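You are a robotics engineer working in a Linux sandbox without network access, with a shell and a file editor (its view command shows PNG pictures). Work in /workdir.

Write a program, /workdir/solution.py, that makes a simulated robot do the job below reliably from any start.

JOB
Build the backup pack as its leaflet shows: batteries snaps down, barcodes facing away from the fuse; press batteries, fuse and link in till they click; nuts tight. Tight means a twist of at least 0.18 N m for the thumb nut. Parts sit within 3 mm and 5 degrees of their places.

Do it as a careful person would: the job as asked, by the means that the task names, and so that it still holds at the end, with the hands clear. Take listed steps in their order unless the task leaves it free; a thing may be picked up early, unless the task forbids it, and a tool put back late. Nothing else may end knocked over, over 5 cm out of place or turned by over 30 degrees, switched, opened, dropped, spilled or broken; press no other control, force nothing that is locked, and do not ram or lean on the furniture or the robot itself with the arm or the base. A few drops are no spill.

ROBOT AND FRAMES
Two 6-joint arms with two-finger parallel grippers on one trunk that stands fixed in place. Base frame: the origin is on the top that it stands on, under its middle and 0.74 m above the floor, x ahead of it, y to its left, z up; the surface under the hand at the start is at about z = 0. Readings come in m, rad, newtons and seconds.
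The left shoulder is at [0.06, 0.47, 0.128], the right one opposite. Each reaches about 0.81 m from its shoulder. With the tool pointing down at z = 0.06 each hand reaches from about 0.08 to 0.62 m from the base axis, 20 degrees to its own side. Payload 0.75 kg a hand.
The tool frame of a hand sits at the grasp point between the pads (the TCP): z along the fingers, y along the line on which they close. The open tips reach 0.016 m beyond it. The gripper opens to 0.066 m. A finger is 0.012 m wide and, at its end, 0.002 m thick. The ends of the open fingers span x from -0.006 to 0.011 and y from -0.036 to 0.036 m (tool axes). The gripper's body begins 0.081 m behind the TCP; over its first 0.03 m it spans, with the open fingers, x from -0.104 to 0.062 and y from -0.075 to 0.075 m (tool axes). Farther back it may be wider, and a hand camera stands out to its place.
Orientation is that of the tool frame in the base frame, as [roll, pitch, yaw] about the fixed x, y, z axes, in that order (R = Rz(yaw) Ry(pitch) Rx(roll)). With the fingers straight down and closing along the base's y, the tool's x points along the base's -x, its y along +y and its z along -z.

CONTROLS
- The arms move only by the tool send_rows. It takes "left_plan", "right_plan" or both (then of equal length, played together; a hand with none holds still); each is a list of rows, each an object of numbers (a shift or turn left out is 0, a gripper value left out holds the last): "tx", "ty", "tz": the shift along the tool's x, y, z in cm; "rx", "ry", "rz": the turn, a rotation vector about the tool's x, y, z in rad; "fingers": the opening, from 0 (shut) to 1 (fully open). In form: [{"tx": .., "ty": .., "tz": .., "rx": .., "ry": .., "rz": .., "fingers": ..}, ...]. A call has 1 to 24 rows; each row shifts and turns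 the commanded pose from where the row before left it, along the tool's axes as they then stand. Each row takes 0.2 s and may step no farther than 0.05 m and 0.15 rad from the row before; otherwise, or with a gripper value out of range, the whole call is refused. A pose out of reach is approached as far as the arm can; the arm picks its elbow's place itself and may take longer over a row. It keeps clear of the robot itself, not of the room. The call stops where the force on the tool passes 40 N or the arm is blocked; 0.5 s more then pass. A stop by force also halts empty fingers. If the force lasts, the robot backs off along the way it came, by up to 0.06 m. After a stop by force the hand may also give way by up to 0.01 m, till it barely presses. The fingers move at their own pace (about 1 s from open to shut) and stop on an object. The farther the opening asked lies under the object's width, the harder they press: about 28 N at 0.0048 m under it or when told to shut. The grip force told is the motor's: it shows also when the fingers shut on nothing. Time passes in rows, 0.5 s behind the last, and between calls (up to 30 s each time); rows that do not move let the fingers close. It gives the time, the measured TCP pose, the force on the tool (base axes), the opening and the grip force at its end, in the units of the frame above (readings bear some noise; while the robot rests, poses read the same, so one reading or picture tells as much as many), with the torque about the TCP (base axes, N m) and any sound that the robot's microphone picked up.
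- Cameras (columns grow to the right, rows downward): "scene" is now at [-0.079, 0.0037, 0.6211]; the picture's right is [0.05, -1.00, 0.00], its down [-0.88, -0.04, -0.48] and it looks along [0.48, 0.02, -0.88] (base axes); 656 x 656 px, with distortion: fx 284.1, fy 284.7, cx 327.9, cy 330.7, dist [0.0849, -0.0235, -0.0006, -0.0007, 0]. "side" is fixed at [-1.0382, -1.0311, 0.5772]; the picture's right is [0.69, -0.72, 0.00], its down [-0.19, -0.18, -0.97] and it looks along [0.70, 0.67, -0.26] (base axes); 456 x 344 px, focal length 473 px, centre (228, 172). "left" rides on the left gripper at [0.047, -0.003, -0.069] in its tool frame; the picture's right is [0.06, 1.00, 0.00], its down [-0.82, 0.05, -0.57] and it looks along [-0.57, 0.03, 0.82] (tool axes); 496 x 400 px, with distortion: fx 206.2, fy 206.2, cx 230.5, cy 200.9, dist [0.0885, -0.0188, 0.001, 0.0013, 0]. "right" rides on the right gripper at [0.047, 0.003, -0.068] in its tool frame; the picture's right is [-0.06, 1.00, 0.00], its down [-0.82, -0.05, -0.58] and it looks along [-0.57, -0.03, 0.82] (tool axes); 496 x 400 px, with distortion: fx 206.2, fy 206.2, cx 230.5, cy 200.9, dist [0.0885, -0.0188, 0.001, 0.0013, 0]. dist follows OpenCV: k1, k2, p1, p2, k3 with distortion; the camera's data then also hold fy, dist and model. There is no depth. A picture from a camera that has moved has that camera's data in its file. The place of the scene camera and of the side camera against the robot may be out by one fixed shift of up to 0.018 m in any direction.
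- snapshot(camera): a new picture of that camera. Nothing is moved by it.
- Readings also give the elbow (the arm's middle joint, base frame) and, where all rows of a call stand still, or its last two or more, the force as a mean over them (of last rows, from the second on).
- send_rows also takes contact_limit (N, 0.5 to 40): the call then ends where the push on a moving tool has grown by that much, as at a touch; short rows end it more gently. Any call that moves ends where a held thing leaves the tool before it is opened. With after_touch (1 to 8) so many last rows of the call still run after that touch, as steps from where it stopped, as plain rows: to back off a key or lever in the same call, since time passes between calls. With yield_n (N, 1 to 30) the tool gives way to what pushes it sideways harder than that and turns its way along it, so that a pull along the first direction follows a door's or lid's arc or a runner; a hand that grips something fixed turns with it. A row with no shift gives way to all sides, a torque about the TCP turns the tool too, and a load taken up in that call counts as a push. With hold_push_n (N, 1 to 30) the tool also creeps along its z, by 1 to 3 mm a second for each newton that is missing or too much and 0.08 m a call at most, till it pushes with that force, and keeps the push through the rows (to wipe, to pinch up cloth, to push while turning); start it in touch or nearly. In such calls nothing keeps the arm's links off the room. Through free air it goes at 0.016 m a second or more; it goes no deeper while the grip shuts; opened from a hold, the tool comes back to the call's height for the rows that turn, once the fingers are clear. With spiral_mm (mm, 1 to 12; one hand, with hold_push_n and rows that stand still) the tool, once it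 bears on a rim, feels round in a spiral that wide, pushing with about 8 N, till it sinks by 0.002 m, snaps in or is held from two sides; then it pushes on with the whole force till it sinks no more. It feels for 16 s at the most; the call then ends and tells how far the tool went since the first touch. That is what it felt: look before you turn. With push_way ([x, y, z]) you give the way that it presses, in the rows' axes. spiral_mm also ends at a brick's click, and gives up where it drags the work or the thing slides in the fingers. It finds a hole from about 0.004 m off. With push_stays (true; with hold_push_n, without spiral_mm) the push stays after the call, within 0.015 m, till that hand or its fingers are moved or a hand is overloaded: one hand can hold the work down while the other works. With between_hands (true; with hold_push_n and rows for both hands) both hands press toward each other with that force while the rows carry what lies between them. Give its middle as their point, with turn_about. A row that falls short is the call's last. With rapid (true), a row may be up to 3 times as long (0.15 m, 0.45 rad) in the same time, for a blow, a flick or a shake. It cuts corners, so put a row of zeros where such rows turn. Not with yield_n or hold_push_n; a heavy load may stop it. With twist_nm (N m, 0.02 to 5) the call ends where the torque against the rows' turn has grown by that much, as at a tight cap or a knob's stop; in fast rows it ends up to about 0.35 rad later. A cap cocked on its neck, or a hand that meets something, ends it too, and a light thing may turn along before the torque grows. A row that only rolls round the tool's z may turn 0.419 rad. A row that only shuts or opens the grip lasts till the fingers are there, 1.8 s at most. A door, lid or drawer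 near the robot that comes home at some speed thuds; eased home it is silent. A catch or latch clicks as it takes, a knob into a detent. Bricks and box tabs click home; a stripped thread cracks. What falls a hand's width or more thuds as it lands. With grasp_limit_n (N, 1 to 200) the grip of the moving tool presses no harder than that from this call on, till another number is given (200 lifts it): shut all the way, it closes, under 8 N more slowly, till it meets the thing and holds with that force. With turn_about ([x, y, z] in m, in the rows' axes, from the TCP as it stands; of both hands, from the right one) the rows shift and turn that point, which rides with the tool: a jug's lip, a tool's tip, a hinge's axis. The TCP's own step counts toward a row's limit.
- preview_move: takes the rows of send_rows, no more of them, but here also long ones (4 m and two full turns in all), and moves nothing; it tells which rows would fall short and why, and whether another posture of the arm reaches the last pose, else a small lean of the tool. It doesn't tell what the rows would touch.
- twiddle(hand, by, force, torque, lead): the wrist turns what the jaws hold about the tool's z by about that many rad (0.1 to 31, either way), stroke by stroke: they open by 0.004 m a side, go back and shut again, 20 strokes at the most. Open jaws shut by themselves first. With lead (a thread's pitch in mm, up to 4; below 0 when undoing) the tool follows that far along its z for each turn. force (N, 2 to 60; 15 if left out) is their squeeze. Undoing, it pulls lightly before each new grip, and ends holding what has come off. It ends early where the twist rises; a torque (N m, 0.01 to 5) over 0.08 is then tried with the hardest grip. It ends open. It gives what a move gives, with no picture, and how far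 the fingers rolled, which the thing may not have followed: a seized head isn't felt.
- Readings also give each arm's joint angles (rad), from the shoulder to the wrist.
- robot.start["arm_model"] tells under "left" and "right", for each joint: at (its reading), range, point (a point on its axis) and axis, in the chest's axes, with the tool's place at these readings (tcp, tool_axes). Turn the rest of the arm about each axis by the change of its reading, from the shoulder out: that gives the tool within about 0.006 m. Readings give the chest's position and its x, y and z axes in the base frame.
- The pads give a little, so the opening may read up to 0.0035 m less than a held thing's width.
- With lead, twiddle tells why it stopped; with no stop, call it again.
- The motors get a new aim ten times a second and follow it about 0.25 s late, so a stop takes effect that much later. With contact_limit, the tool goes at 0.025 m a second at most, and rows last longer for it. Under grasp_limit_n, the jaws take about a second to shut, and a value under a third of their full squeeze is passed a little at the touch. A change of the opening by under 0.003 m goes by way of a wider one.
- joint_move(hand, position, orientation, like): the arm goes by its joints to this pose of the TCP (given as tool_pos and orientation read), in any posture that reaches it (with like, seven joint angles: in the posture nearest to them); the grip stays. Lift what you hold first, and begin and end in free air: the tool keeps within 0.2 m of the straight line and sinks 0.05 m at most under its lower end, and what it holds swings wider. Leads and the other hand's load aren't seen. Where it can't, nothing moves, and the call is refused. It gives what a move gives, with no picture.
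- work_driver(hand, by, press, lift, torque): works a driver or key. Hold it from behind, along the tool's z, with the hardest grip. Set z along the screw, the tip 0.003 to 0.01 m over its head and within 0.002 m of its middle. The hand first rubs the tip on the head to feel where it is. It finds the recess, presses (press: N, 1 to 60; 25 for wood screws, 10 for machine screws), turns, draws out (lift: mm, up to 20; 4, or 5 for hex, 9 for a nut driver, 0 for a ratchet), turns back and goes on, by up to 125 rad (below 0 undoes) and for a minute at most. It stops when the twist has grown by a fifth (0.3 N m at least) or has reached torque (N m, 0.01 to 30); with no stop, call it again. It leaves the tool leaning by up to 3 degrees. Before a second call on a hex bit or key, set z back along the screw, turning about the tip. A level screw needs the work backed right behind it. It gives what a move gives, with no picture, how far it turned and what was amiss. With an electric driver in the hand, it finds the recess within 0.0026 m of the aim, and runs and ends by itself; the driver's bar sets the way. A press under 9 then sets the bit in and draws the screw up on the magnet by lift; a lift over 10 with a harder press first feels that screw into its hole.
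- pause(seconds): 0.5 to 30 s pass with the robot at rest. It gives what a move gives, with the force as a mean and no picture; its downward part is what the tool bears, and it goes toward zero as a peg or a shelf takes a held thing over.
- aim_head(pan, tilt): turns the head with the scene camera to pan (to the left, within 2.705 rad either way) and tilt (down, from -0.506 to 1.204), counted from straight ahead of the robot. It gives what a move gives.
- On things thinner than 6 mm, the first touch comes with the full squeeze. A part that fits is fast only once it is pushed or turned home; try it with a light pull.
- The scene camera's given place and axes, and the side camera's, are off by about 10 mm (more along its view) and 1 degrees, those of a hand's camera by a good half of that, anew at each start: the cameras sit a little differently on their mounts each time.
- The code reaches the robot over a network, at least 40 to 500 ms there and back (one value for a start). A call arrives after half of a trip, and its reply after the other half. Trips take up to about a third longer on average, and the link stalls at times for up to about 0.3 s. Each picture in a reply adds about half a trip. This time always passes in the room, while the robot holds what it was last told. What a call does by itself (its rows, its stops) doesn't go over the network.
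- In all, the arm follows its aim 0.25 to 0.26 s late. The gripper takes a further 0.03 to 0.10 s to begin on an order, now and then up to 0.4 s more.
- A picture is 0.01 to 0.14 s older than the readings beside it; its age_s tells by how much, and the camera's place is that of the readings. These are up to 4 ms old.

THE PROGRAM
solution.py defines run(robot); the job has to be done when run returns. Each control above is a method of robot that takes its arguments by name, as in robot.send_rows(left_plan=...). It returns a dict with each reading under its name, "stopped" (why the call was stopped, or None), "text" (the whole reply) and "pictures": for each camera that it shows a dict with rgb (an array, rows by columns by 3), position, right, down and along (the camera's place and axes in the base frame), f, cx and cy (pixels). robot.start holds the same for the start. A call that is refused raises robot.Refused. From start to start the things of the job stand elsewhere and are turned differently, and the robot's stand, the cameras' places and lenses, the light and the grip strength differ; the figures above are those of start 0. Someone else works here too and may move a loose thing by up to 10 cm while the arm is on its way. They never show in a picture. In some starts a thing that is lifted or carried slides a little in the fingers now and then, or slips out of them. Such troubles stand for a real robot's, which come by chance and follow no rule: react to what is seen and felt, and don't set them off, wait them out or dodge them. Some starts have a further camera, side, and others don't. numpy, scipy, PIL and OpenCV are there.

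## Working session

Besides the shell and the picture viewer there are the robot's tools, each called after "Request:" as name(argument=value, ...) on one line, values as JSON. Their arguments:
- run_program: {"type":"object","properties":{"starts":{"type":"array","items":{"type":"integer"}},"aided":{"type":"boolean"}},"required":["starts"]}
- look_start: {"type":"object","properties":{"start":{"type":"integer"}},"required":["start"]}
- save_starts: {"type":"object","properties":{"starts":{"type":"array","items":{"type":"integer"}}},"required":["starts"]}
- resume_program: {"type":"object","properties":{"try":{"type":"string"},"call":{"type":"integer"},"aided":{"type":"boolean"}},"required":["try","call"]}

Start 0 reads:
clock: 0.0
left_tool_pos: [0.4016, 0.388, 0.2472]
left_orientation: [3.138, -0.019, 3.141]
left_contact_force: [0.7, 0.0, -0.1]
left_moment: [0.03, 0.01, 0.02]
left_grip_width: 0.0661
left_grasp_force: 0.1
left_joint angles: [0.236, -0.012, 0.0, 1.522, 0.002, 1.651, 0.234]
left_elbow: [0.1122, 0.4554, 0.4317]
right_tool_pos: [0.2872, 0.0024, 0.215]
right_orientation: [-3.12, -0.012, -3.131]
right_contact_force: [-0.4, -0.1, 0.2]
right_moment: [-0.01, 0.02, -0.01]
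right_grip_width: 0.0657
right_grasp_force: 0.1
right_joint angles: [1.122, 0.761, 0.0, 0.431, 0.002, 1.972, 1.112]
right_elbow: [0.1692, -0.2459, 0.3028]
chest position: [-0.0, -0.0, 0.1281]
chest axes: [[1.0, 0.0004, 0.0], [-0.0004, 1.0, 0.0], [0.0, 0.0, 1.0]]
head pan, tilt: [0.045, 1.07]
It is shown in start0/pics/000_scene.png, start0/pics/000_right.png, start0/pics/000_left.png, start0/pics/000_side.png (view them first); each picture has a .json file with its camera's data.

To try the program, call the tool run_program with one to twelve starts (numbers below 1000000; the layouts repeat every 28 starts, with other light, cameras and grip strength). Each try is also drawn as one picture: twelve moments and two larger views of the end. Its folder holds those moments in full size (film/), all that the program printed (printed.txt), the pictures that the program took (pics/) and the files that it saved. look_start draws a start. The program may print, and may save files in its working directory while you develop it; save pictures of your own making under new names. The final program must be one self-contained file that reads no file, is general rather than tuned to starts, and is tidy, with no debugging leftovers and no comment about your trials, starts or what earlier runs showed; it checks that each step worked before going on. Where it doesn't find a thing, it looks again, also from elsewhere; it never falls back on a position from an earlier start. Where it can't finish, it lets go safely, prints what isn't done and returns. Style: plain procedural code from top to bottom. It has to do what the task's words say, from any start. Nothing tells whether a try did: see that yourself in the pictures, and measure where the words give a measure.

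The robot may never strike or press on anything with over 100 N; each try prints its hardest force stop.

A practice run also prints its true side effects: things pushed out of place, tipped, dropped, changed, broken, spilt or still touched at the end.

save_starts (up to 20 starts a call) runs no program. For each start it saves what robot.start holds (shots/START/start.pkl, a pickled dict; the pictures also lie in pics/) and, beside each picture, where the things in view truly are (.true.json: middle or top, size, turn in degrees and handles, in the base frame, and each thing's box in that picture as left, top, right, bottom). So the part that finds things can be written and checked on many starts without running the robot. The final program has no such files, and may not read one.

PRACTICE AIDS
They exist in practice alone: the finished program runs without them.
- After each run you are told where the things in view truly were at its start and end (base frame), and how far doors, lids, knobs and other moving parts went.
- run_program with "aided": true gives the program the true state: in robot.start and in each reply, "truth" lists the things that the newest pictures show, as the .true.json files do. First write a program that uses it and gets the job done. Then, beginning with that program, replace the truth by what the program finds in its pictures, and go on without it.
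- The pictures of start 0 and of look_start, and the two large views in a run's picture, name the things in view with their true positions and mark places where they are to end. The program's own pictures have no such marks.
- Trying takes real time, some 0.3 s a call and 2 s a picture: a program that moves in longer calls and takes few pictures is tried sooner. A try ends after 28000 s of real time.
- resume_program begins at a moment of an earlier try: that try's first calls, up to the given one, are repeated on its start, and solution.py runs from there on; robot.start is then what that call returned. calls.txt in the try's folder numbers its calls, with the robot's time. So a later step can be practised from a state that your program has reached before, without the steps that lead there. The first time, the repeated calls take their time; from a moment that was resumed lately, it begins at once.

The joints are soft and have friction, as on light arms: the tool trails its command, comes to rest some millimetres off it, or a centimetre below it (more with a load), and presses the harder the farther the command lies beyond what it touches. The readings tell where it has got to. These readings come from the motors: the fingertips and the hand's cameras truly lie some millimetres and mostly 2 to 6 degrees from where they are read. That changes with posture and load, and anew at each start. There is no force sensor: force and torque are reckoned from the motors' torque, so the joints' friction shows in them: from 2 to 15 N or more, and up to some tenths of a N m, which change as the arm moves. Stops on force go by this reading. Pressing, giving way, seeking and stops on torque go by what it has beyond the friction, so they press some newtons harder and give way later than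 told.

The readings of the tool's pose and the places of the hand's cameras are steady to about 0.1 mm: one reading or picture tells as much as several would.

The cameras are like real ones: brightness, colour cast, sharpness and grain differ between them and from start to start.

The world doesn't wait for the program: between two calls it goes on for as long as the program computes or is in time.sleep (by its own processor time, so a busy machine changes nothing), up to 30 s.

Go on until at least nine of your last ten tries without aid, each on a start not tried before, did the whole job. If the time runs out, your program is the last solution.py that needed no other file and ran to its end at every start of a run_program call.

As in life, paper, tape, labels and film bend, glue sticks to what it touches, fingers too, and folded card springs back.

```bash
cd /workdir; ls -laR . | head -50; for f in start0/pics/*.json; do echo $f; cat $f; echo; done; nproc; free -g; python3 -V
```

```text
.:
total 16
drwxr-xr-x  4 agent agent 4096 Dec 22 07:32 .
drwxr-xr-x 22 root  root  4096 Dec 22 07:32 ..
drwxr-xr-x  2 agent agent 4096 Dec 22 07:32 pics
drwxr-xr-x  3 agent agent 4096 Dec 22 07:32 start0

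./pics:
total 8
drwxr-xr-x 2 agent agent 4096 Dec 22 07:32 .
drwxr-xr-x 4 agent agent 4096 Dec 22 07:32 ..

./start0:
total 12
drwxr-xr-x 3 agent agent 4096 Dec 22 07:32 .
drwxr-xr-x 4 agent agent 4096 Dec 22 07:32 ..
drwxr-xr-x 2 agent agent 4096 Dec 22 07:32 pics

./start0/pics:
total 1240
drwxr-xr-x 2 agent agent   4096 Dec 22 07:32 .
drwxr-xr-x 3 agent agent   4096 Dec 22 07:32 ..
-rw-r--r-- 1 agent agent    272 Jan  1  1970 000_left.json
-rw-r--r-- 1 agent agent 211137 Jan  1  1970 000_left.png
-rw-r--r-- 1 agent agent    276 Jan  1  1970 000_right.json
-rw-r--r-- 1 agent agent 237225 Jan  1  1970 000_right.png
-rw-r--r-- 1 agent agent    276 Jan  1  1970 000_scene.json
-rw-r--r-- 1 agent agent 544642 Jan  1  1970 000_scene.png
-rw-r--r-- 1 agent agent    200 Jan  1  1970 000_side.json
-rw-r--r-- 1 agent agent 246923 Jan  1  1970 000_side.png
start0/pics/000_left.json
{"position": [0.356, 0.385, 0.3166], "right": [-0.0608, 0.9981, 0.0056], "down": [0.828, 0.0474, 0.5587], "along": [0.5574, 0.0386, -0.8294], "f": 206.2, "cx": 230.5, "cy": 200.9, "fy": 206.2, "dist": [0.0885, -0.0188, 0.001, 0.0013, 0], "model": "radial", "age_s": 0.025}
start0/pics/000_right.json
{"position": [0.2417, 0.0066, 0.2836], "right": [0.0483, 0.9986, -0.0211], "down": [0.824, -0.0278, 0.5658], "along": [0.5645, -0.0447, -0.8242], "f": 206.2, "cx": 230.5, "cy": 200.9, "fy": 206.2, "dist": [0.0885, -0.0188, 0.001, 0.0013, 0], "model": "radial", "age_s": 0.053}
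start0/pics/000_scene.json
{"position": [-0.079, 0.0037, 0.6211], "right": [0.0463, -0.9989, 0.0], "down": [-0.876, -0.0406, -0.4806], "along": [0.4801, 0.0222, -0.8769], "f": 284.1, "cx": 327.9, "cy": 330.7, "fy": 284.7, "dist": [0.0849, -0.0235, -0.0006, -0.0007, 0], "model": "radial", "age_s": 0.04}
start0/pics/000_side.json
{"position": [-1.0382, -1.0311, 0.5772], "right": [0.6899, -0.7239, 0.0], "down": [-0.1894, -0.1805, -0.9652], "along": [0.6987, 0.6659, -0.2616], "f": 472.6, "cx": 228.0, "cy": 172.0, "age_s": 0.028}
2
               total        used        free      shared  buff/cache   available
Mem:               3           0           3           0           0           3
Swap:              0           0           0
Python 3.13.15
```

View /workdir/start0/pics/000_scene.png

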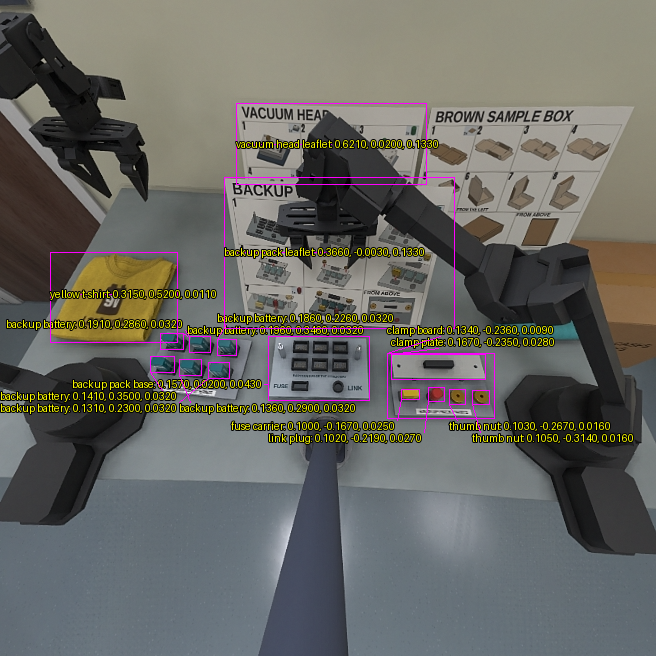

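View /workdir/start0/pics/000_right.png

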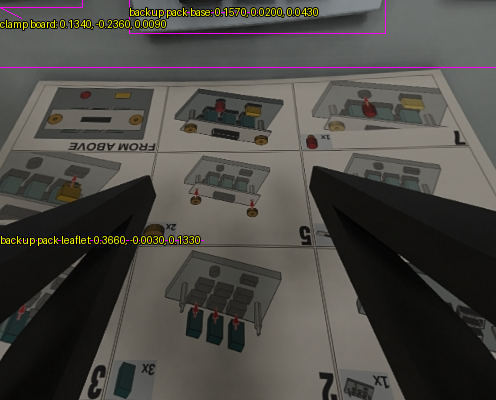

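View /workdir/start0/pics/000_left.png

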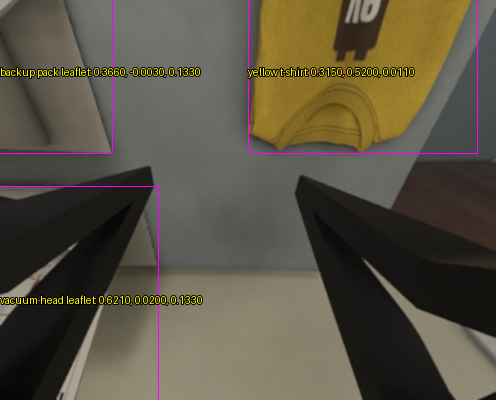

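View /workdir/start0/pics/000_side.png

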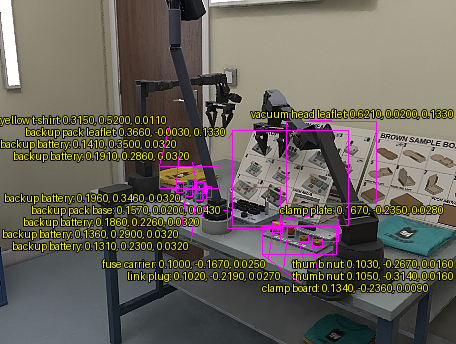

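Request:
save_starts(starts=[0,1,2,3,4,5,6,7,8,9,10,11,12,13])

```text
shots/0: start.pkl, pics/000_scene.true.json, pics/000_right.true.json, pics/000_left.true.json, pics/000_side.true.json
shots/1: start.pkl, pics/000_scene.true.json, pics/000_right.true.json, pics/000_left.true.json, pics/000_side.true.json
shots/2: start.pkl, pics/000_scene.true.json, pics/000_right.true.json, pics/000_left.true.json, pics/000_side.true.json
shots/3: start.pkl, pics/000_scene.true.json, pics/000_right.true.json, pics/000_left.true.json, pics/000_side.true.json
shots/4: start.pkl, pics/000_scene.true.json, pics/000_right.true.json, pics/000_left.true.json, pics/000_side.true.json
shots/5: start.pkl, pics/000_scene.true.json, pics/000_right.true.json, pics/000_left.true.json, pics/000_side.true.json
shots/6: start.pkl, pics/000_scene.true.json, pics/000_right.true.json, pics/000_left.true.json, pics/000_side.true.json
shots/7: start.pkl, pics/000_scene.true.json, pics/000_right.true.json, pics/000_left.true.json, pics/000_side.true.json
shots/8: start.pkl, pics/000_scene.true.json, pics/000_right.true.json, pics/000_left.true.json, pics/000_side.true.json
shots/9: start.pkl, pics/000_scene.true.json, pics/000_right.true.json, pics/000_left.true.json, pics/000_side.true.json
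shots/10: start.pkl, pics/000_scene.true.json, pics/000_right.true.json, pics/000_left.true.json, pics/000_side.true.json
shots/11: start.pkl, pics/000_scene.true.json, pics/000_right.true.json, pics/000_left.true.json, pics/000_side.true.json
shots/12: start.pkl, pics/000_scene.true.json, pics/000_right.true.json, pics/000_left.true.json, pics/000_side.true.json
shots/13: start.pkl, pics/000_scene.true.json, pics/000_right.true.json, pics/000_left.true.json, pics/000_side.true.json
```

Request:
save_starts(starts=[14,15,16,17,18,19,20,21,22,23,24,25,26,27])

```text
shots/14: start.pkl, pics/000_scene.true.json, pics/000_right.true.json, pics/000_left.true.json, pics/000_side.true.json
shots/15: start.pkl, pics/000_scene.true.json, pics/000_right.true.json, pics/000_left.true.json, pics/000_side.true.json
shots/16: start.pkl, pics/000_scene.true.json, pics/000_right.true.json, pics/000_left.true.json, pics/000_side.true.json
shots/17: start.pkl, pics/000_scene.true.json, pics/000_right.true.json, pics/000_left.true.json, pics/000_side.true.json
shots/18: start.pkl, pics/000_scene.true.json, pics/000_right.true.json, pics/000_left.true.json, pics/000_side.true.json
shots/19: start.pkl, pics/000_scene.true.json, pics/000_right.true.json, pics/000_left.true.json, pics/000_side.true.json
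shots/20: start.pkl, pics/000_scene.true.json, pics/000_right.true.json, pics/000_left.true.json, pics/000_side.true.json
shots/21: start.pkl, pics/000_scene.true.json, pics/000_right.true.json, pics/000_left.true.json, pics/000_side.true.json
shots/22: start.pkl, pics/000_scene.true.json, pics/000_right.true.json, pics/000_left.true.json, pics/000_side.true.json
shots/23: start.pkl, pics/000_scene.true.json, pics/000_right.true.json, pics/000_left.true.json, pics/000_side.true.json
shots/24: start.pkl, pics/000_scene.true.json, pics/000_right.true.json, pics/000_left.true.json, pics/000_side.true.json
shots/25: start.pkl, pics/000_scene.true.json, pics/000_right.true.json, pics/000_left.true.json, pics/000_side.true.json
shots/26: start.pkl, pics/000_scene.true.json, pics/000_right.true.json, pics/000_left.true.json, pics/000_side.true.json
shots/27: start.pkl, pics/000_scene.true.json, pics/000_right.true.json, pics/000_left.true.json, pics/000_side.true.json
```

```bash
cd /workdir; ls -R shots/0; cat shots/0/pics/000_scene.true.json; python3 -c "
import pickle
s=pickle.load(open('shots/0/start.pkl','rb'))
for k,v in s.items():
    if k=='pictures':
        for c,p in v.items(): print(c,{a:(b.shape if a=='rgb' else b) for a,b in p.items()})
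    else: print(k,':',v)
"; pip list 2>/dev/null
```

```text
shots/0:
pics
start.pkl

shots/0/pics:
000_left.json
000_left.png
000_left.true.json
000_right.json
000_right.png
000_right.true.json
000_scene.json
000_scene.png
000_scene.true.json
000_side.json
000_side.png
000_side.true.json
{"time_s": 0.0, "things": [{"name": "backup pack base", "centre": [0.157, 0.02, 0.043], "size": [0.21, 0.14, 0.085], "yaw": -89.0, "tilt": 0, "foot_top_z": [0.0, 0.085], "box": [268, 336, 369, 400]}, {"name": "clamp plate", "centre": [0.167, -0.235, 0.028], "size": [0.192, 0.054, 0.023], "yaw": -88.0, "tilt": 0, "foot_top_z": [0.016, 0.039], "box": [391, 354, 485, 379]}, {"name": "backup battery", "centre": [0.196, 0.346, 0.032], "size": [0.026, 0.017, 0.048], "yaw": -94.0, "tilt": 0, "foot_top_z": [0.008, 0.057], "box": [160, 333, 183, 349]}, {"name": "backup battery", "centre": [0.191, 0.286, 0.032], "size": [0.026, 0.017, 0.048], "yaw": 86.0, "tilt": 0, "foot_top_z": [0.008, 0.057], "box": [189, 336, 210, 352]}, {"name": "backup battery", "centre": [0.186, 0.226, 0.032], "size": [0.026, 0.017, 0.048], "yaw": -94.0, "tilt": 0, "foot_top_z": [0.008, 0.057], "box": [217, 339, 236, 355]}, {"name": "backup battery", "centre": [0.141, 0.35, 0.032], "size": [0.026, 0.017, 0.048], "yaw": 86.0, "tilt": 0, "foot_top_z": [0.008, 0.057], "box": [150, 356, 174, 372]}, {"name": "backup battery", "centre": [0.136, 0.29, 0.032], "size": [0.026, 0.017, 0.048], "yaw": -94.0, "tilt": 0, "foot_top_z": [0.008, 0.057], "box": [179, 359, 201, 375]}, {"name": "backup battery", "centre": [0.131, 0.23, 0.032], "size": [0.026, 0.017, 0.048], "yaw": -94.0, "tilt": 0, "foot_top_z": [0.008, 0.057], "box": [208, 362, 229, 378]}, {"name": "thumb nut", "centre": [0.103, -0.267, 0.016], "size": [0.027, 0.027, 0.015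], "yaw": 92.0, "tilt": 0, "foot_top_z": [0.008, 0.023], "box": [449, 389, 465, 404]}, {"name": "thumb nut", "centre": [0.105, -0.314, 0.016], "size": [0.027, 0.027, 0.015], "yaw": 92.0, "tilt": 0, "foot_top_z": [0.008, 0.023], "box": [472, 390, 489, 404]}, {"name": "fuse carrier", "centre": [0.1, -0.167, 0.025], "size": [0.032, 0.014, 0.034], "yaw": -88.0, "tilt": 0, "foot_top_z": [0.008, 0.042], "box": [401, 389, 419, 399]}, {"name": "link plug", "centre": [0.102, -0.219, 0.027], "size": [0.022, 0.022, 0.037], "yaw": 92.0, "tilt": 0, "foot_top_z": [0.008, 0.045], "box": [428, 387, 444, 401]}, {"name": "backup pack leaflet", "centre": [0.366, -0.003, 0.133], "size": [0.42, 0.193, 0.265], "yaw": -91.0, "tilt": 0, "foot_top_z": [0.0, 0.265], "box": [224, 177, 454, 328]}, {"name": "yellow t-shirt", "centre": [0.315, 0.52, 0.011], "corners": [[0.206, 0.613, 0.014], [0.204, 0.421, 0.01], [0.428, 0.414, 0.009], [0.427, 0.62, 0.007]], "top_z": 0.032, "own_corners": [[0.435, 0.543, 0.013], [0.433, 0.478, 0.009], [0.347, 0.449, 0.009], [0.348, 0.592, 0.011]], "lies_open": 0.27, "neck": [0.44, 0.522, 0.008], "box": [50, 252, 177, 342]}, {"name": "vacuum head leaflet", "centre": [0.621, 0.02, 0.133], "size": [0.42, 0.193, 0.265], "yaw": -90.0, "tilt": 0, "foot_top_z": [0.0, 0.265], "box": [236, 103, 426, 184]}, {"name": "clamp board", "centre": [0.134, -0.236, 0.009], "size": [0.2, 0.14, 0.017], "yaw": -88.0, "tilt": 0, "foot_top_z": [0.0, 0.017], "box": [387, 353, 494, 418]}]}stopped : None
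text : clock: 0.0
left_tool_pos: [0.4016, 0.388, 0.2472]
left_orientation: [3.138, -0.019, 3.141]
left_contact_force: [0.7, 0.0, -0.1]
left_moment: [0.03, 0.01, 0.02]
left_grip_width: 0.0661
left_grasp_force: 0.1
left_joint angles: [0.236, -0.012, 0.0, 1.522, 0.002, 1.651, 0.234]
left_elbow: [0.1122, 0.4554, 0.4317]
right_tool_pos: [0.2872, 0.0024, 0.215]
right_orientation: [-3.12, -0.012, -3.131]
right_contact_force: [-0.4, -0.1, 0.2]
right_moment: [-0.01, 0.02, -0.01]
right_grip_width: 0.0657
right_grasp_force: 0.1
right_joint angles: [1.122, 0.761, 0.0, 0.431, 0.002, 1.972, 1.112]
right_elbow: [0.1692, -0.2459, 0.3028]
chest position: [-0.0, -0.0, 0.1281]
chest axes: [[1.0, 0.0004, 0.0], [-0.0004, 1.0, 0.0], [0.0, 0.0, 1.0]]
head pan, tilt: [0.045, 1.07]
clock : 0.0
left_tool_pos : [0.4016, 0.388, 0.2472]
left_orientation : [3.138, -0.019, 3.141]
left_contact_force : [0.7, 0.0, -0.1]
left_moment : [0.03, 0.01, 0.02]
left_grip_width : 0.0661
left_grasp_force : 0.1
left_joint angles : [0.236, -0.012, 0.0, 1.522, 0.002, 1.651, 0.234]
left_elbow : [0.1122, 0.4554, 0.4317]
right_tool_pos : [0.2872, 0.0024, 0.215]
right_orientation : [-3.12, -0.012, -3.131]
right_contact_force : [-0.4, -0.1, 0.2]
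right_moment : [-0.01, 0.02, -0.01]
right_grip_width : 0.0657
right_grasp_force : 0.1
right_joint angles : [1.122, 0.761, 0.0, 0.431, 0.002, 1.972, 1.112]
right_elbow : [0.1692, -0.2459, 0.3028]
chest position : [-0.0, -0.0, 0.1281]
chest axes : [[1.0, 0.0004, 0.0], [-0.0004, 1.0, 0.0], [0.0, 0.0, 1.0]]
head pan, tilt : [0.045, 1.07]
scene {'position': array([-0.079 ,  0.0037,  0.6211]), 'right': array([ 0.0463, -0.9989,  0.    ]), 'down': array([-0.876 , -0.0406, -0.4806]), 'along': array([ 0.4801,  0.0222, -0.8769]), 'f': 284.1, 'cx': 327.9, 'cy': 330.7, 'fy': 284.7, 'dist': array([ 0.0849, -0.0235, -0.0006, -0.0007,  0.    ]), 'model': 'radial', 'age_s': 0.04, 'rgb': (656, 656, 3)}
right {'position': array([0.2417, 0.0066, 0.2836]), 'right': array([ 0.0483,  0.9986, -0.0211]), 'down': array([ 0.824 , -0.0278,  0.5658]), 'along': array([ 0.5645, -0.0447, -0.8242]), 'f': 206.2, 'cx': 230.5, 'cy': 200.9, 'fy': 206.2, 'dist': array([ 0.0885, -0.0188,  0.001 ,  0.0013,  0.    ]), 'model': 'radial', 'age_s': 0.053, 'rgb': (400, 496, 3)}
left {'position': array([0.356 , 0.385 , 0.3166]), 'right': array([-0.0608,  0.9981,  0.0056]), 'down': array([0.828 , 0.0474, 0.5587]), 'along': array([ 0.5574,  0.0386, -0.8294]), 'f': 206.2, 'cx': 230.5, 'cy': 200.9, 'fy': 206.2, 'dist': array([ 0.0885, -0.0188,  0.001 ,  0.0013,  0.    ]), 'model': 'radial', 'age_s': 0.025, 'rgb': (400, 496, 3)}
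side {'position': array([-1.0382, -1.0311,  0.5772]), 'right': array([ 0.6899, -0.7239,  0.    ]), 'down': array([-0.1894, -0.1805, -0.9652]), 'along': array([ 0.6987,  0.6659, -0.2616]), 'f': 472.6, 'cx': 228.0, 'cy': 172.0, 'age_s': 0.028, 'rgb': (344, 456, 3)}
arm_model : {'left': {'at': [0.23527, -0.01169, 0.0, 1.5221, 0.00105, 1.65178, 0.23405], 'range': [[-3.05433, 3.05433], [-1.81514, 1.22173], [0.0, 0.0], [0.03491, 3.10669], [-3.05433, 3.05433], [-1.8326, 2.19911], [-3.05433, 3.05433]], 'point': [[0.06, 0.47, -0.048], [0.06, 0.47, 0.0], [0.06, 0.47, 0.0], [0.1145, 0.4569, 0.3007], [0.3086, 0.4104, 0.3128], [0.4057, 0.3871, 0.3188], [0.4036, 0.3875, 0.2141]], 'axis': [[0.0, 0.0, -1.0], [0.2331, 0.9724, 0.0], [0.0, 0.0, 0.0], [0.2331, 0.9724, 0.0], [-0.9707, 0.2327, -0.0603], [0.2332, 0.9724, -0.001], [0.0204, -0.0038, 0.9998]], 'slides': [False, False, False, False, False, False, False], 'tcp': [0.4017, 0.3879, 0.1191], 'tool_axes': [[-0.9998, 0.0006, 0.0196], [0.0007, 1.0, 0.0038], [-0.0196, 0.0038, -0.9998]]}, 'right': {'at': [1.12172, 0.76166, 0.0, 0.43127, 0.00192, 1.97292, 1.11195], 'range': [[-3.05433, 3.05433], [-1.81514, 1.22173], [0.0, 0.0], [0.03491, 3.10669], [-3.05433, 3.05433], [-1.8326, 2.19911], [-3.05433, 3.05433]], 'point': [[0.06, -0.47, -0.048], [0.06, -0.47, 0.0], [0.06, -0.47, 0.0], [0.1686, -0.2447, 0.176], [0.2493, -0.0772, 0.2498], [0.2896, 0.0065, 0.2867], [0.2884, 0.0043, 0.182]], 'axis': [[0.0, 0.0, 1.0], [-0.9009, 0.4341, 0.0], [0.0, 0.0, 0.0], [-0.9009, 0.4341, 0.0], [0.4035, 0.8373, 0.369], [-0.9012, 0.4335, 0.0018], [-0.0122, -0.0211, -0.9997]], 'slides': [False, False, False, False, False, False, False], 'tcp': [0.2873, 0.0023, 0.087], 'tool_axes': [[-0.9999, -0.0097, 0.0116], [-0.0099, 0.9997, -0.021], [-0.0114, -0.0211, -0.9997]]}}
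```

```bash
cd /workdir; mkdir -p tmp; python3 -c "
import cv2,numpy as np
for b in range(4):
    ims=[cv2.imread(f'shots/{i}/pics/000_scene.png') for i in range(b*7,b*7+7)]
    ims=[i[100:500] for i in ims]
    ims.append(np.zeros_like(ims[0]))
    M=np.vstack([np.hstack(ims[k*2:k*2+2]) for k in range(4)])
    cv2.imwrite(f'tmp/m{b}.png',M)
"
python3 -c "
import json
for i in range(28):
    t=json.load(open(f'shots/{i}/pics/000_scene.true.json'))['things']
    print(i, ' | '.join(f\"{x['name'][:18]} {x['centre'][0]:.3f},{x['centre'][1]:.3f} {x.get('yaw',0):.0f}\" for x in t if x['name'] in('backup pack base','clamp board','backup pack leaflet')), 'bat', sum(x['name']=='backup battery' for x in t), [x['name'] for x in t if x['name'] not in ('backup pack base','clamp board','backup pack leaflet','backup battery','thumb nut','fuse carrier','link plug','clamp plate')])
"; python3 -c "import cv2,scipy,numpy;print(cv2.__version__,scipy.__version__,numpy.__version__)"; python3 -c "import matplotlib" ; python3 -c "import torch"; python3 -c "import sklearn"; which gcc
```

```text
0 backup pack base 0.157,0.020 -89 | backup pack leafle 0.366,-0.003 -91 | clamp board 0.134,-0.236 -88 bat 6 ['yellow t-shirt', 'vacuum head leaflet']
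1 backup pack base 0.184,-0.003 -77 | backup pack leafle 0.402,0.011 -89 | clamp board 0.143,-0.246 -81 bat 6 ['vacuum head leaflet', 'yellow t-shirt']
2 backup pack base 0.185,0.026 -80 | backup pack leafle 0.401,-0.002 -92 | clamp board 0.116,-0.246 -94 bat 6 ['yellow t-shirt', 'vacuum head leaflet']
3 backup pack base 0.162,0.003 -70 | backup pack leafle 0.394,0.002 -88 | clamp board 0.148,-0.246 -89 bat 6 ['battery board', 'vacuum head leaflet']
4 backup pack base 0.172,0.007 -78 | backup pack leafle 0.390,0.035 -88 | clamp board 0.146,-0.233 -93 bat 6 ['battery board', 'vacuum head leaflet']
5 backup pack base 0.159,-0.006 -73 | backup pack leafle 0.389,0.022 -86 bat 6 ['yellow t-shirt', 'vacuum head leaflet', 'battery board']
6 backup pack base 0.167,-0.007 -96 | backup pack leafle 0.389,0.020 -93 | clamp board 0.160,-0.250 -90 bat 6 ['yellow t-shirt', 'battery board']
7 backup pack base 0.150,-0.015 -91 | backup pack leafle 0.395,0.125 -91 | clamp board 0.121,-0.249 -93 bat 6 ['yellow t-shirt', 'battery board']
8 backup pack base 0.201,-0.003 -93 | backup pack leafle 0.402,0.021 -90 | clamp board 0.132,-0.248 -70 bat 6 ['yellow t-shirt', 'vacuum head leaflet']
9 backup pack base 0.167,0.014 -105 | backup pack leafle 0.396,0.024 -88 | clamp board 0.150,-0.252 -72 bat 6 ['battery board', 'vacuum head leaflet']
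10 backup pack base 0.184,0.016 -98 | backup pack leafle 0.395,0.034 -91 | clamp board 0.161,-0.241 -92 bat 6 ['yellow t-shirt', 'vacuum head leaflet']
11 backup pack base 0.165,0.055 -93 bat 6 ['teal t-shirt', 'yellow t-shirt', 'box leaflet', 'battery board']
12 backup pack base 0.171,0.019 -89 bat 6 ['teal t-shirt', 'box leaflet', 'battery board', 'yellow t-shirt']
13 backup pack base 0.143,0.021 -89 | backup pack leafle 0.395,0.111 -92 bat 6 ['vacuum head leaflet', 'yellow t-shirt', 'battery board']
14 backup pack base 0.142,-0.005 -94 | backup pack leafle 0.368,0.001 -84 | clamp board 0.139,-0.249 -93 bat 6 ['vacuum head leaflet', 'yellow t-shirt']
15 backup pack base 0.153,0.016 -103 bat 6 ['teal t-shirt', 'box leaflet', 'battery board', 'yellow t-shirt']
16 backup pack base 0.150,-0.013 -87 | backup pack leafle 0.389,-0.057 -96 | clamp board 0.148,-0.256 -69 bat 6 ['yellow t-shirt', 'vacuum head leaflet']
17 backup pack base 0.175,0.001 -84 | backup pack leafle 0.389,0.024 -93 | clamp board 0.161,-0.238 -86 bat 6 ['battery board', 'yellow t-shirt']
18 backup pack base 0.176,0.039 -93 bat 6 ['teal t-shirt', 'box leaflet', 'battery board', 'yellow t-shirt']
19 backup pack base 0.204,-0.025 -89 | backup pack leafle 0.401,0.030 -89 | clamp board 0.161,-0.251 -93 bat 6 ['battery board', 'yellow t-shirt']
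20 backup pack base 0.150,0.049 -98 bat 6 ['teal t-shirt', 'yellow t-shirt', 'box leaflet', 'battery board']
21 backup pack base 0.165,0.004 -68 | backup pack leafle 0.400,-0.011 -92 | clamp board 0.160,-0.235 -90 bat 6 ['battery board', 'vacuum head leaflet']
22 backup pack base 0.146,0.025 -89 | backup pack leafle 0.388,-0.050 -84 | clamp board 0.132,-0.244 -62 bat 6 ['vacuum head leaflet', 'battery board']
23 backup pack base 0.153,0.023 -77 | backup pack leafle 0.374,-0.028 -87 | clamp board 0.131,-0.236 -97 bat 6 ['vacuum head leaflet', 'yellow t-shirt']
24 backup pack base 0.166,-0.022 -89 | backup pack leafle 0.364,-0.059 -90 | clamp board 0.156,-0.249 -91 bat 6 ['vacuum head leaflet', 'battery board']
25 backup pack base 0.160,0.014 -96 | clamp board 0.165,-0.250 -81 bat 6 ['teal t-shirt', 'box leaflet', 'battery board']
26 backup pack base 0.163,0.036 -94 bat 6 ['teal t-shirt', 'box leaflet', 'yellow t-shirt', 'battery board']
27 backup pack base 0.174,-0.008 -78 | backup pack leafle 0.402,0.127 -89 | clamp board 0.125,-0.247 -90 bat 6 ['battery board', 'vacuum head leaflet']
4.12.0 1.16.1 2.3.5Traceback (most recent call last):
  File "<string>", line 1, in <module>
    import matplotlib
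ModuleNotFoundError: No module named 'matplotlib'
Traceback (most recent call last):
  File "<string>", line 1, in <module>
    import torch
ModuleNotFoundError: No module named 'torch'
Traceback (most recent call last):
  File "<string>", line 1, in <module>
    import sklearn
ModuleNotFoundError: No module named 'sklearn'
which: no gcc in (/usr/local/sbin:/usr/local/bin:/usr/sbin:/usr/bin:/sbin:/bin)
```

View /workdir/tmp/m0.png

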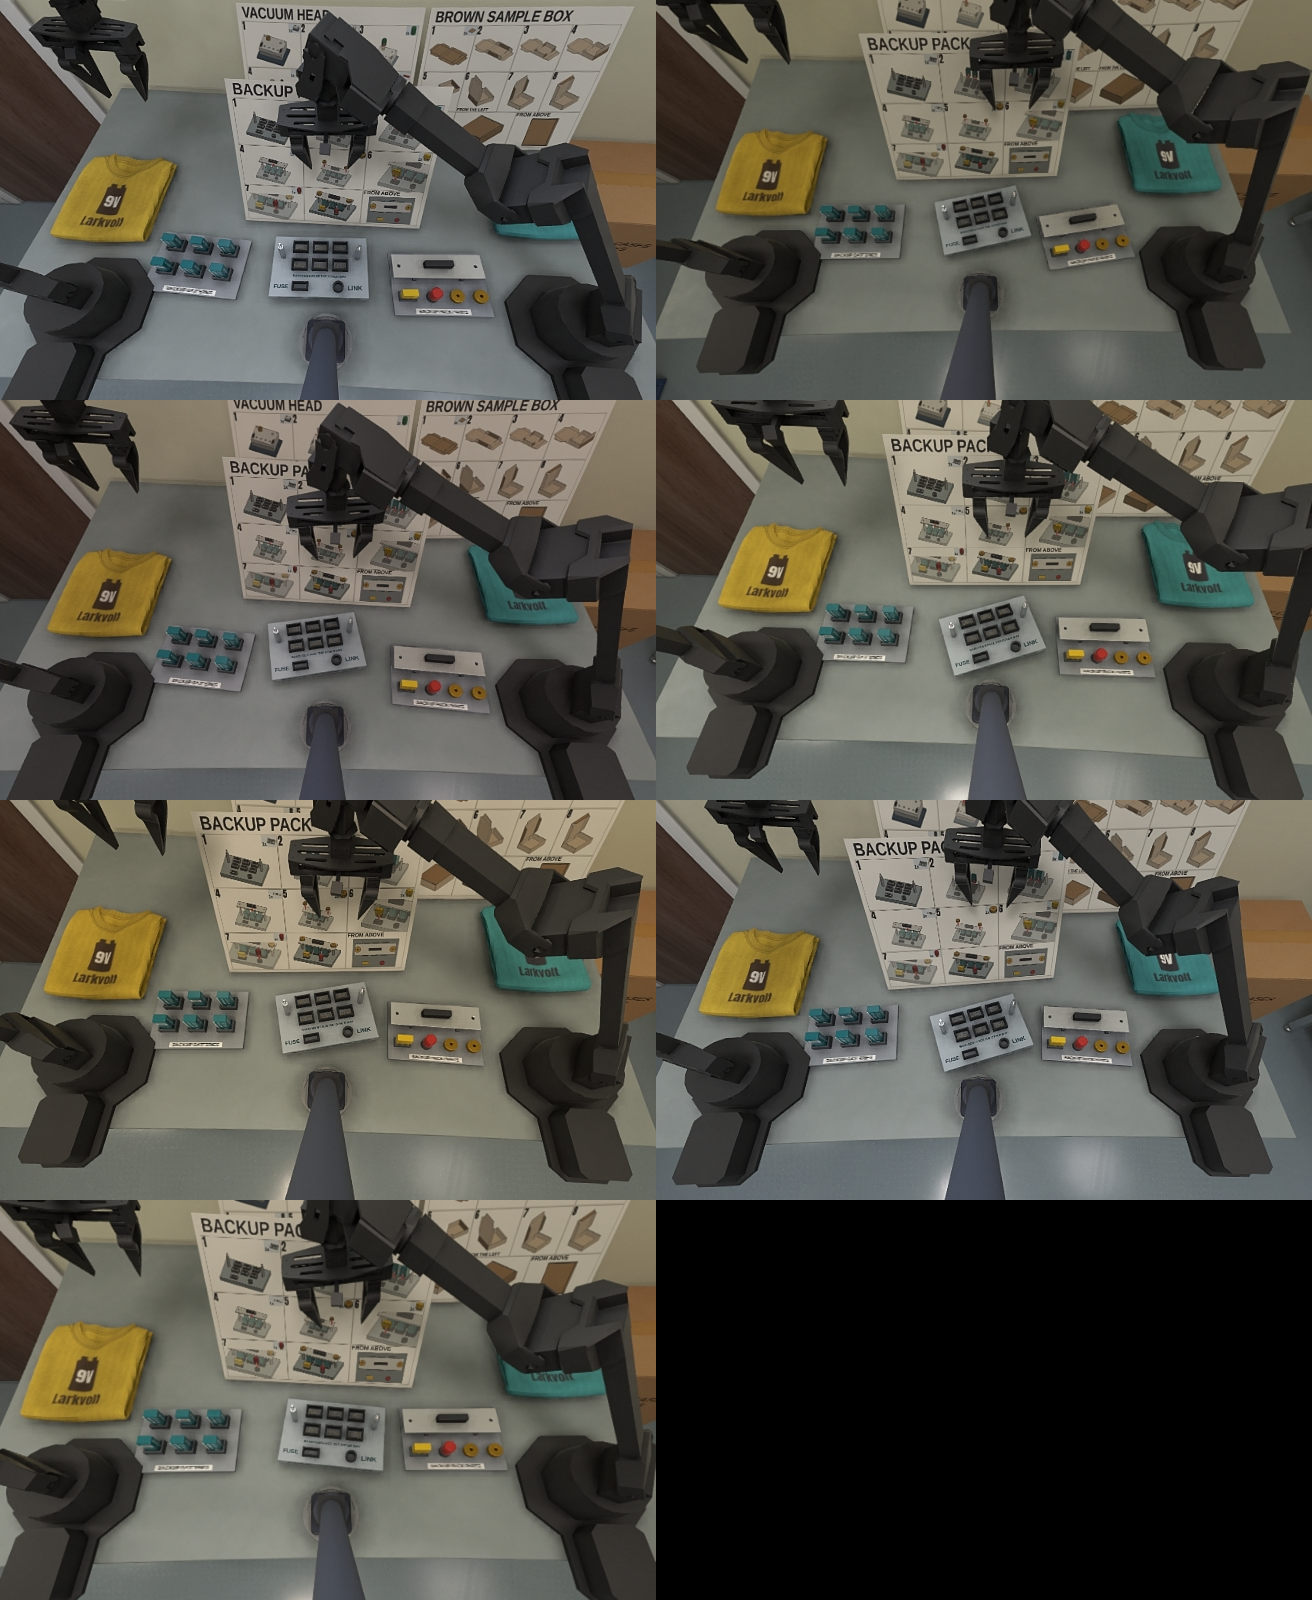

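```bash
cd /workdir; python3 -c "
import cv2,numpy as np
ims=[cv2.imread(f'shots/{i}/pics/000_scene.png')[220:450,80:580] for i in range(7,28)]
M=np.vstack([np.hstack(ims[k*3:k*3+3]) for k in range(7)])
cv2.imwrite(f'tmp/m1.png',M)
"
python3 -c "
import json
for i in range(28):
    t=json.load(open(f'shots/{i}/pics/000_scene.true.json'))['things']
    print(i, ' | '.join(f\"{x['centre'][0]:.3f},{x['centre'][1]:.3f} {x.get('yaw',0):.0f}\" for x in t if x['name'] in('backup battery',)), [(x['centre'],x['size'],x['yaw']) for x in t if x['name']=='battery board'])
for i in range(28):
    t=json.load(open(f'shots/{i}/pics/000_scene.true.json'))['things']
    print(i, ' | '.join(f\"{x['name'][:5]} {x['centre'][0]:.3f},{x['centre'][1]:.3f} {x.get('yaw',0):.0f}\" for x in t if x['name'] in('thumb nut','fuse carrier','link plug','clamp plate')))
"
```

```text
0 0.196,0.346 -94 | 0.191,0.286 86 | 0.186,0.226 -94 | 0.141,0.350 86 | 0.136,0.290 -94 | 0.131,0.230 -94 []
1 0.195,0.350 -90 | 0.195,0.290 90 | 0.195,0.230 -90 | 0.140,0.350 90 | 0.140,0.290 -90 | 0.140,0.230 -90 []
2 0.196,0.332 -96 | 0.190,0.272 84 | 0.184,0.213 -96 | 0.141,0.338 84 | 0.135,0.278 -96 | 0.129,0.218 -96 []
3 0.195,0.350 -90 | 0.195,0.290 90 | 0.195,0.230 -90 | 0.140,0.350 90 | 0.140,0.290 -90 | 0.140,0.230 -90 [([0.16, 0.29, 0.011], [0.2, 0.14, 0.022], -90.0)]
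4 0.194,0.347 -88 | 0.196,0.287 92 | 0.198,0.227 -88 | 0.139,0.345 92 | 0.141,0.285 -88 | 0.143,0.225 -88 [([0.161, 0.286, 0.011], [0.2, 0.14, 0.022], -88.0)]
5 0.189,0.351 -86 | 0.193,0.291 94 | 0.197,0.232 -86 | 0.135,0.348 94 | 0.138,0.288 -86 | 0.142,0.228 -86 [([0.158, 0.289, 0.011], [0.2, 0.14, 0.022], -86.0)]
6 0.195,0.350 -90 | 0.195,0.290 90 | 0.195,0.230 -90 | 0.140,0.350 90 | 0.140,0.290 -90 | 0.140,0.230 -90 [([0.16, 0.29, 0.011], [0.2, 0.14, 0.022], -90.0)]
7 0.196,0.356 -94 | 0.191,0.296 86 | 0.187,0.236 -94 | 0.141,0.360 86 | 0.136,0.300 -94 | 0.132,0.241 -94 [([0.156, 0.299, 0.011], [0.2, 0.14, 0.022], -94.0)]
8 0.187,0.341 -87 | 0.190,0.281 93 | 0.194,0.221 -87 | 0.132,0.338 93 | 0.135,0.278 -87 | 0.139,0.218 -87 []
9 0.195,0.350 -90 | 0.195,0.290 90 | 0.195,0.230 -90 | 0.140,0.350 90 | 0.140,0.290 -90 | 0.140,0.230 -90 [([0.16, 0.29, 0.011], [0.2, 0.14, 0.022], -90.0)]
10 0.195,0.350 -90 | 0.195,0.290 90 | 0.195,0.230 -90 | 0.140,0.350 90 | 0.140,0.290 -90 | 0.140,0.230 -90 []
11 0.184,0.366 -85 | 0.190,0.306 95 | 0.195,0.247 -85 | 0.129,0.361 95 | 0.135,0.301 -85 | 0.141,0.242 -85 [([0.155, 0.303, 0.011], [0.2, 0.14, 0.022], -85.0)]
12 0.191,0.365 -89 | 0.191,0.305 91 | 0.192,0.245 -89 | 0.136,0.364 91 | 0.136,0.304 -89 | 0.137,0.244 -89 [([0.156, 0.305, 0.011], [0.2, 0.14, 0.022], -89.0)]
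13 0.195,0.350 -90 | 0.195,0.290 90 | 0.195,0.230 -90 | 0.140,0.350 90 | 0.140,0.290 -90 | 0.140,0.230 -90 [([0.16, 0.29, 0.011], [0.2, 0.14, 0.022], -90.0)]
14 0.195,0.350 -90 | 0.195,0.290 90 | 0.195,0.230 -90 | 0.140,0.350 90 | 0.140,0.290 -90 | 0.140,0.230 -90 []
15 0.195,0.350 -90 | 0.195,0.290 90 | 0.195,0.230 -90 | 0.140,0.350 90 | 0.140,0.290 -90 | 0.140,0.230 -90 [([0.16, 0.29, 0.011], [0.2, 0.14, 0.022], -90.0)]
16 0.192,0.348 -87 | 0.195,0.288 93 | 0.198,0.228 -87 | 0.137,0.345 93 | 0.140,0.285 -87 | 0.143,0.226 -87 []
17 0.195,0.346 -94 | 0.191,0.287 86 | 0.186,0.227 -94 | 0.141,0.350 86 | 0.136,0.291 -94 | 0.132,0.231 -94 [([0.156, 0.289, 0.011], [0.2, 0.14, 0.022], -94.0)]
18 0.196,0.360 -93 | 0.193,0.300 87 | 0.189,0.240 -93 | 0.141,0.363 87 | 0.138,0.303 -93 | 0.134,0.244 -93 [([0.158, 0.302, 0.011], [0.2, 0.14, 0.022], -93.0)]
19 0.188,0.363 -86 | 0.192,0.303 94 | 0.197,0.243 -86 | 0.133,0.358 94 | 0.138,0.299 -86 | 0.142,0.239 -86 [([0.158, 0.3, 0.011], [0.2, 0.14, 0.022], -86.0)]
20 0.194,0.366 -92 | 0.192,0.306 88 | 0.189,0.246 -92 | 0.139,0.368 88 | 0.137,0.308 -92 | 0.134,0.248 -92 [([0.157, 0.308, 0.011], [0.2, 0.14, 0.022], -92.0)]
21 0.195,0.350 -90 | 0.195,0.290 90 | 0.195,0.230 -90 | 0.140,0.350 90 | 0.140,0.290 -90 | 0.140,0.230 -90 [([0.16, 0.29, 0.011], [0.2, 0.14, 0.022], -90.0)]
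22 0.195,0.350 -90 | 0.195,0.290 90 | 0.195,0.230 -90 | 0.140,0.350 90 | 0.140,0.290 -90 | 0.140,0.230 -90 [([0.16, 0.29, 0.011], [0.2, 0.14, 0.022], -90.0)]
23 0.195,0.350 -90 | 0.195,0.290 90 | 0.195,0.230 -90 | 0.140,0.350 90 | 0.140,0.290 -90 | 0.140,0.230 -90 []
24 0.195,0.350 -90 | 0.195,0.290 90 | 0.195,0.230 -90 | 0.140,0.350 90 | 0.140,0.290 -90 | 0.140,0.230 -90 [([0.16, 0.29, 0.011], [0.2, 0.14, 0.022], -90.0)]
25 0.194,0.362 -88 | 0.196,0.302 92 | 0.198,0.242 -88 | 0.139,0.360 92 | 0.141,0.300 -88 | 0.143,0.240 -88 [([0.161, 0.301, 0.011], [0.2, 0.14, 0.022], -88.0)]
26 0.186,0.364 -85 | 0.192,0.305 95 | 0.197,0.245 -85 | 0.132,0.359 95 | 0.137,0.300 -85 | 0.142,0.240 -85 [([0.157, 0.301, 0.011], [0.2, 0.14, 0.022], -85.0)]
27 0.198,0.343 -91 | 0.197,0.283 89 | 0.196,0.223 -91 | 0.143,0.343 89 | 0.142,0.283 -91 | 0.141,0.223 -91 [([0.162, 0.283, 0.011], [0.2, 0.14, 0.022], -91.0)]
0 clamp 0.167,-0.235 -88 | thumb 0.103,-0.267 92 | thumb 0.105,-0.314 92 | fuse  0.100,-0.167 -88 | link  0.102,-0.219 92
1 clamp 0.176,-0.241 -81 | thumb 0.116,-0.281 99 | thumb 0.123,-0.327 99 | fuse  0.100,-0.182 -81 | link  0.109,-0.233 99
2 clamp 0.149,-0.248 -94 | thumb 0.082,-0.273 86 | thumb 0.079,-0.320 86 | fuse  0.089,-0.174 -94 | link  0.086,-0.225 86
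3 clamp 0.181,-0.246 -89 | thumb 0.117,-0.276 91 | thumb 0.117,-0.323 91 | fuse  0.116,-0.176 -89 | link  0.116,-0.228 91
4 clamp 0.179,-0.235 -93 | thumb 0.112,-0.262 87 | thumb 0.110,-0.309 87 | fuse  0.117,-0.162 -93 | link  0.114,-0.214 87
5 clamp 0.185,-0.252 -95 | thumb 0.118,-0.276 85 | thumb 0.114,-0.323 85 | fuse  0.126,-0.177 -95 | link  0.122,-0.229 85
6 clamp 0.193,-0.250 -90 | thumb 0.128,-0.280 90 | thumb 0.128,-0.327 90 | fuse  0.128,-0.180 -90 | link  0.128,-0.232 90
7 clamp 0.154,-0.251 -93 | thumb 0.088,-0.277 87 | thumb 0.085,-0.324 87 | fuse  0.093,-0.177 -93 | link  0.090,-0.229 87
8 clamp 0.163,-0.237 -70 | thumb 0.112,-0.288 110 | thumb 0.128,-0.332 110 | fuse  0.079,-0.193 -70 | link  0.096,-0.242 110
9 clamp 0.181,-0.242 -72 | thumb 0.129,-0.290 108 | thumb 0.143,-0.335 108 | fuse  0.098,-0.195 -72 | link  0.114,-0.245 108
10 clamp 0.194,-0.241 -92 | thumb 0.128,-0.270 88 | thumb 0.127,-0.317 88 | fuse  0.131,-0.170 -92 | link  0.130,-0.222 88
11 clamp 0.172,-0.235 -90 | thumb 0.107,-0.266 90 | thumb 0.108,-0.313 90 | fuse  0.106,-0.166 -90 | link  0.107,-0.218 90
12 clamp 0.154,-0.230 -86 | thumb 0.091,-0.265 94 | thumb 0.095,-0.312 94 | fuse  0.084,-0.165 -86 | link  0.088,-0.217 94
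13 clamp 0.161,-0.251 -101 | thumb 0.091,-0.268 79 | thumb 0.082,-0.314 79 | fuse  0.111,-0.170 -101 | link  0.101,-0.221 79
14 clamp 0.172,-0.251 -93 | thumb 0.105,-0.277 87 | thumb 0.102,-0.324 87 | fuse  0.111,-0.177 -93 | link  0.108,-0.229 87
15 clamp 0.137,-0.243 -93 | thumb 0.071,-0.269 87 | thumb 0.068,-0.316 87 | fuse  0.076,-0.169 -93 | link  0.074,-0.221 87
16 clamp 0.178,-0.244 -69 | thumb 0.128,-0.295 111 | thumb 0.145,-0.339 111 | fuse  0.093,-0.202 -69 | link  0.111,-0.250 111
17 clamp 0.194,-0.235 -86 | thumb 0.132,-0.270 94 | thumb 0.135,-0.317 94 | fuse  0.125,-0.170 -86 | link  0.128,-0.222 94
18 clamp 0.192,-0.223 -86 | thumb 0.130,-0.257 94 | thumb 0.133,-0.304 94 | fuse  0.123,-0.157 -86 | link  0.126,-0.209 94
19 clamp 0.194,-0.253 -93 | thumb 0.128,-0.280 87 | thumb 0.125,-0.327 87 | fuse  0.133,-0.180 -93 | link  0.130,-0.232 87
20 clamp 0.167,-0.241 -88 | thumb 0.103,-0.273 92 | thumb 0.104,-0.320 92 | fuse  0.100,-0.173 -88 | link  0.101,-0.225 92
21 clamp 0.193,-0.235 -90 | thumb 0.128,-0.265 90 | thumb 0.128,-0.312 90 | fuse  0.128,-0.165 -90 | link  0.128,-0.217 90
22 clamp 0.161,-0.229 -62 | thumb 0.118,-0.286 118 | thumb 0.140,-0.327 118 | fuse  0.071,-0.198 -62 | link  0.095,-0.244 118
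23 clamp 0.164,-0.239 -97 | thumb 0.096,-0.262 83 | thumb 0.091,-0.308 83 | fuse  0.108,-0.162 -97 | link  0.102,-0.214 83
24 clamp 0.189,-0.250 -91 | thumb 0.124,-0.278 89 | thumb 0.123,-0.325 89 | fuse  0.126,-0.178 -91 | link  0.125,-0.230 89
25 clamp 0.197,-0.244 -81 | thumb 0.138,-0.284 99 | thumb 0.145,-0.331 99 | fuse  0.122,-0.186 -81 | link  0.130,-0.237 99
26 clamp 0.145,-0.237 -92 | thumb 0.078,-0.265 88 | thumb 0.077,-0.312 88 | fuse  0.082,-0.165 -92 | link  0.080,-0.217 88
27 clamp 0.158,-0.247 -90 | thumb 0.093,-0.277 90 | thumb 0.093,-0.324 90 | fuse  0.094,-0.177 -90 | link  0.093,-0.229 90
```

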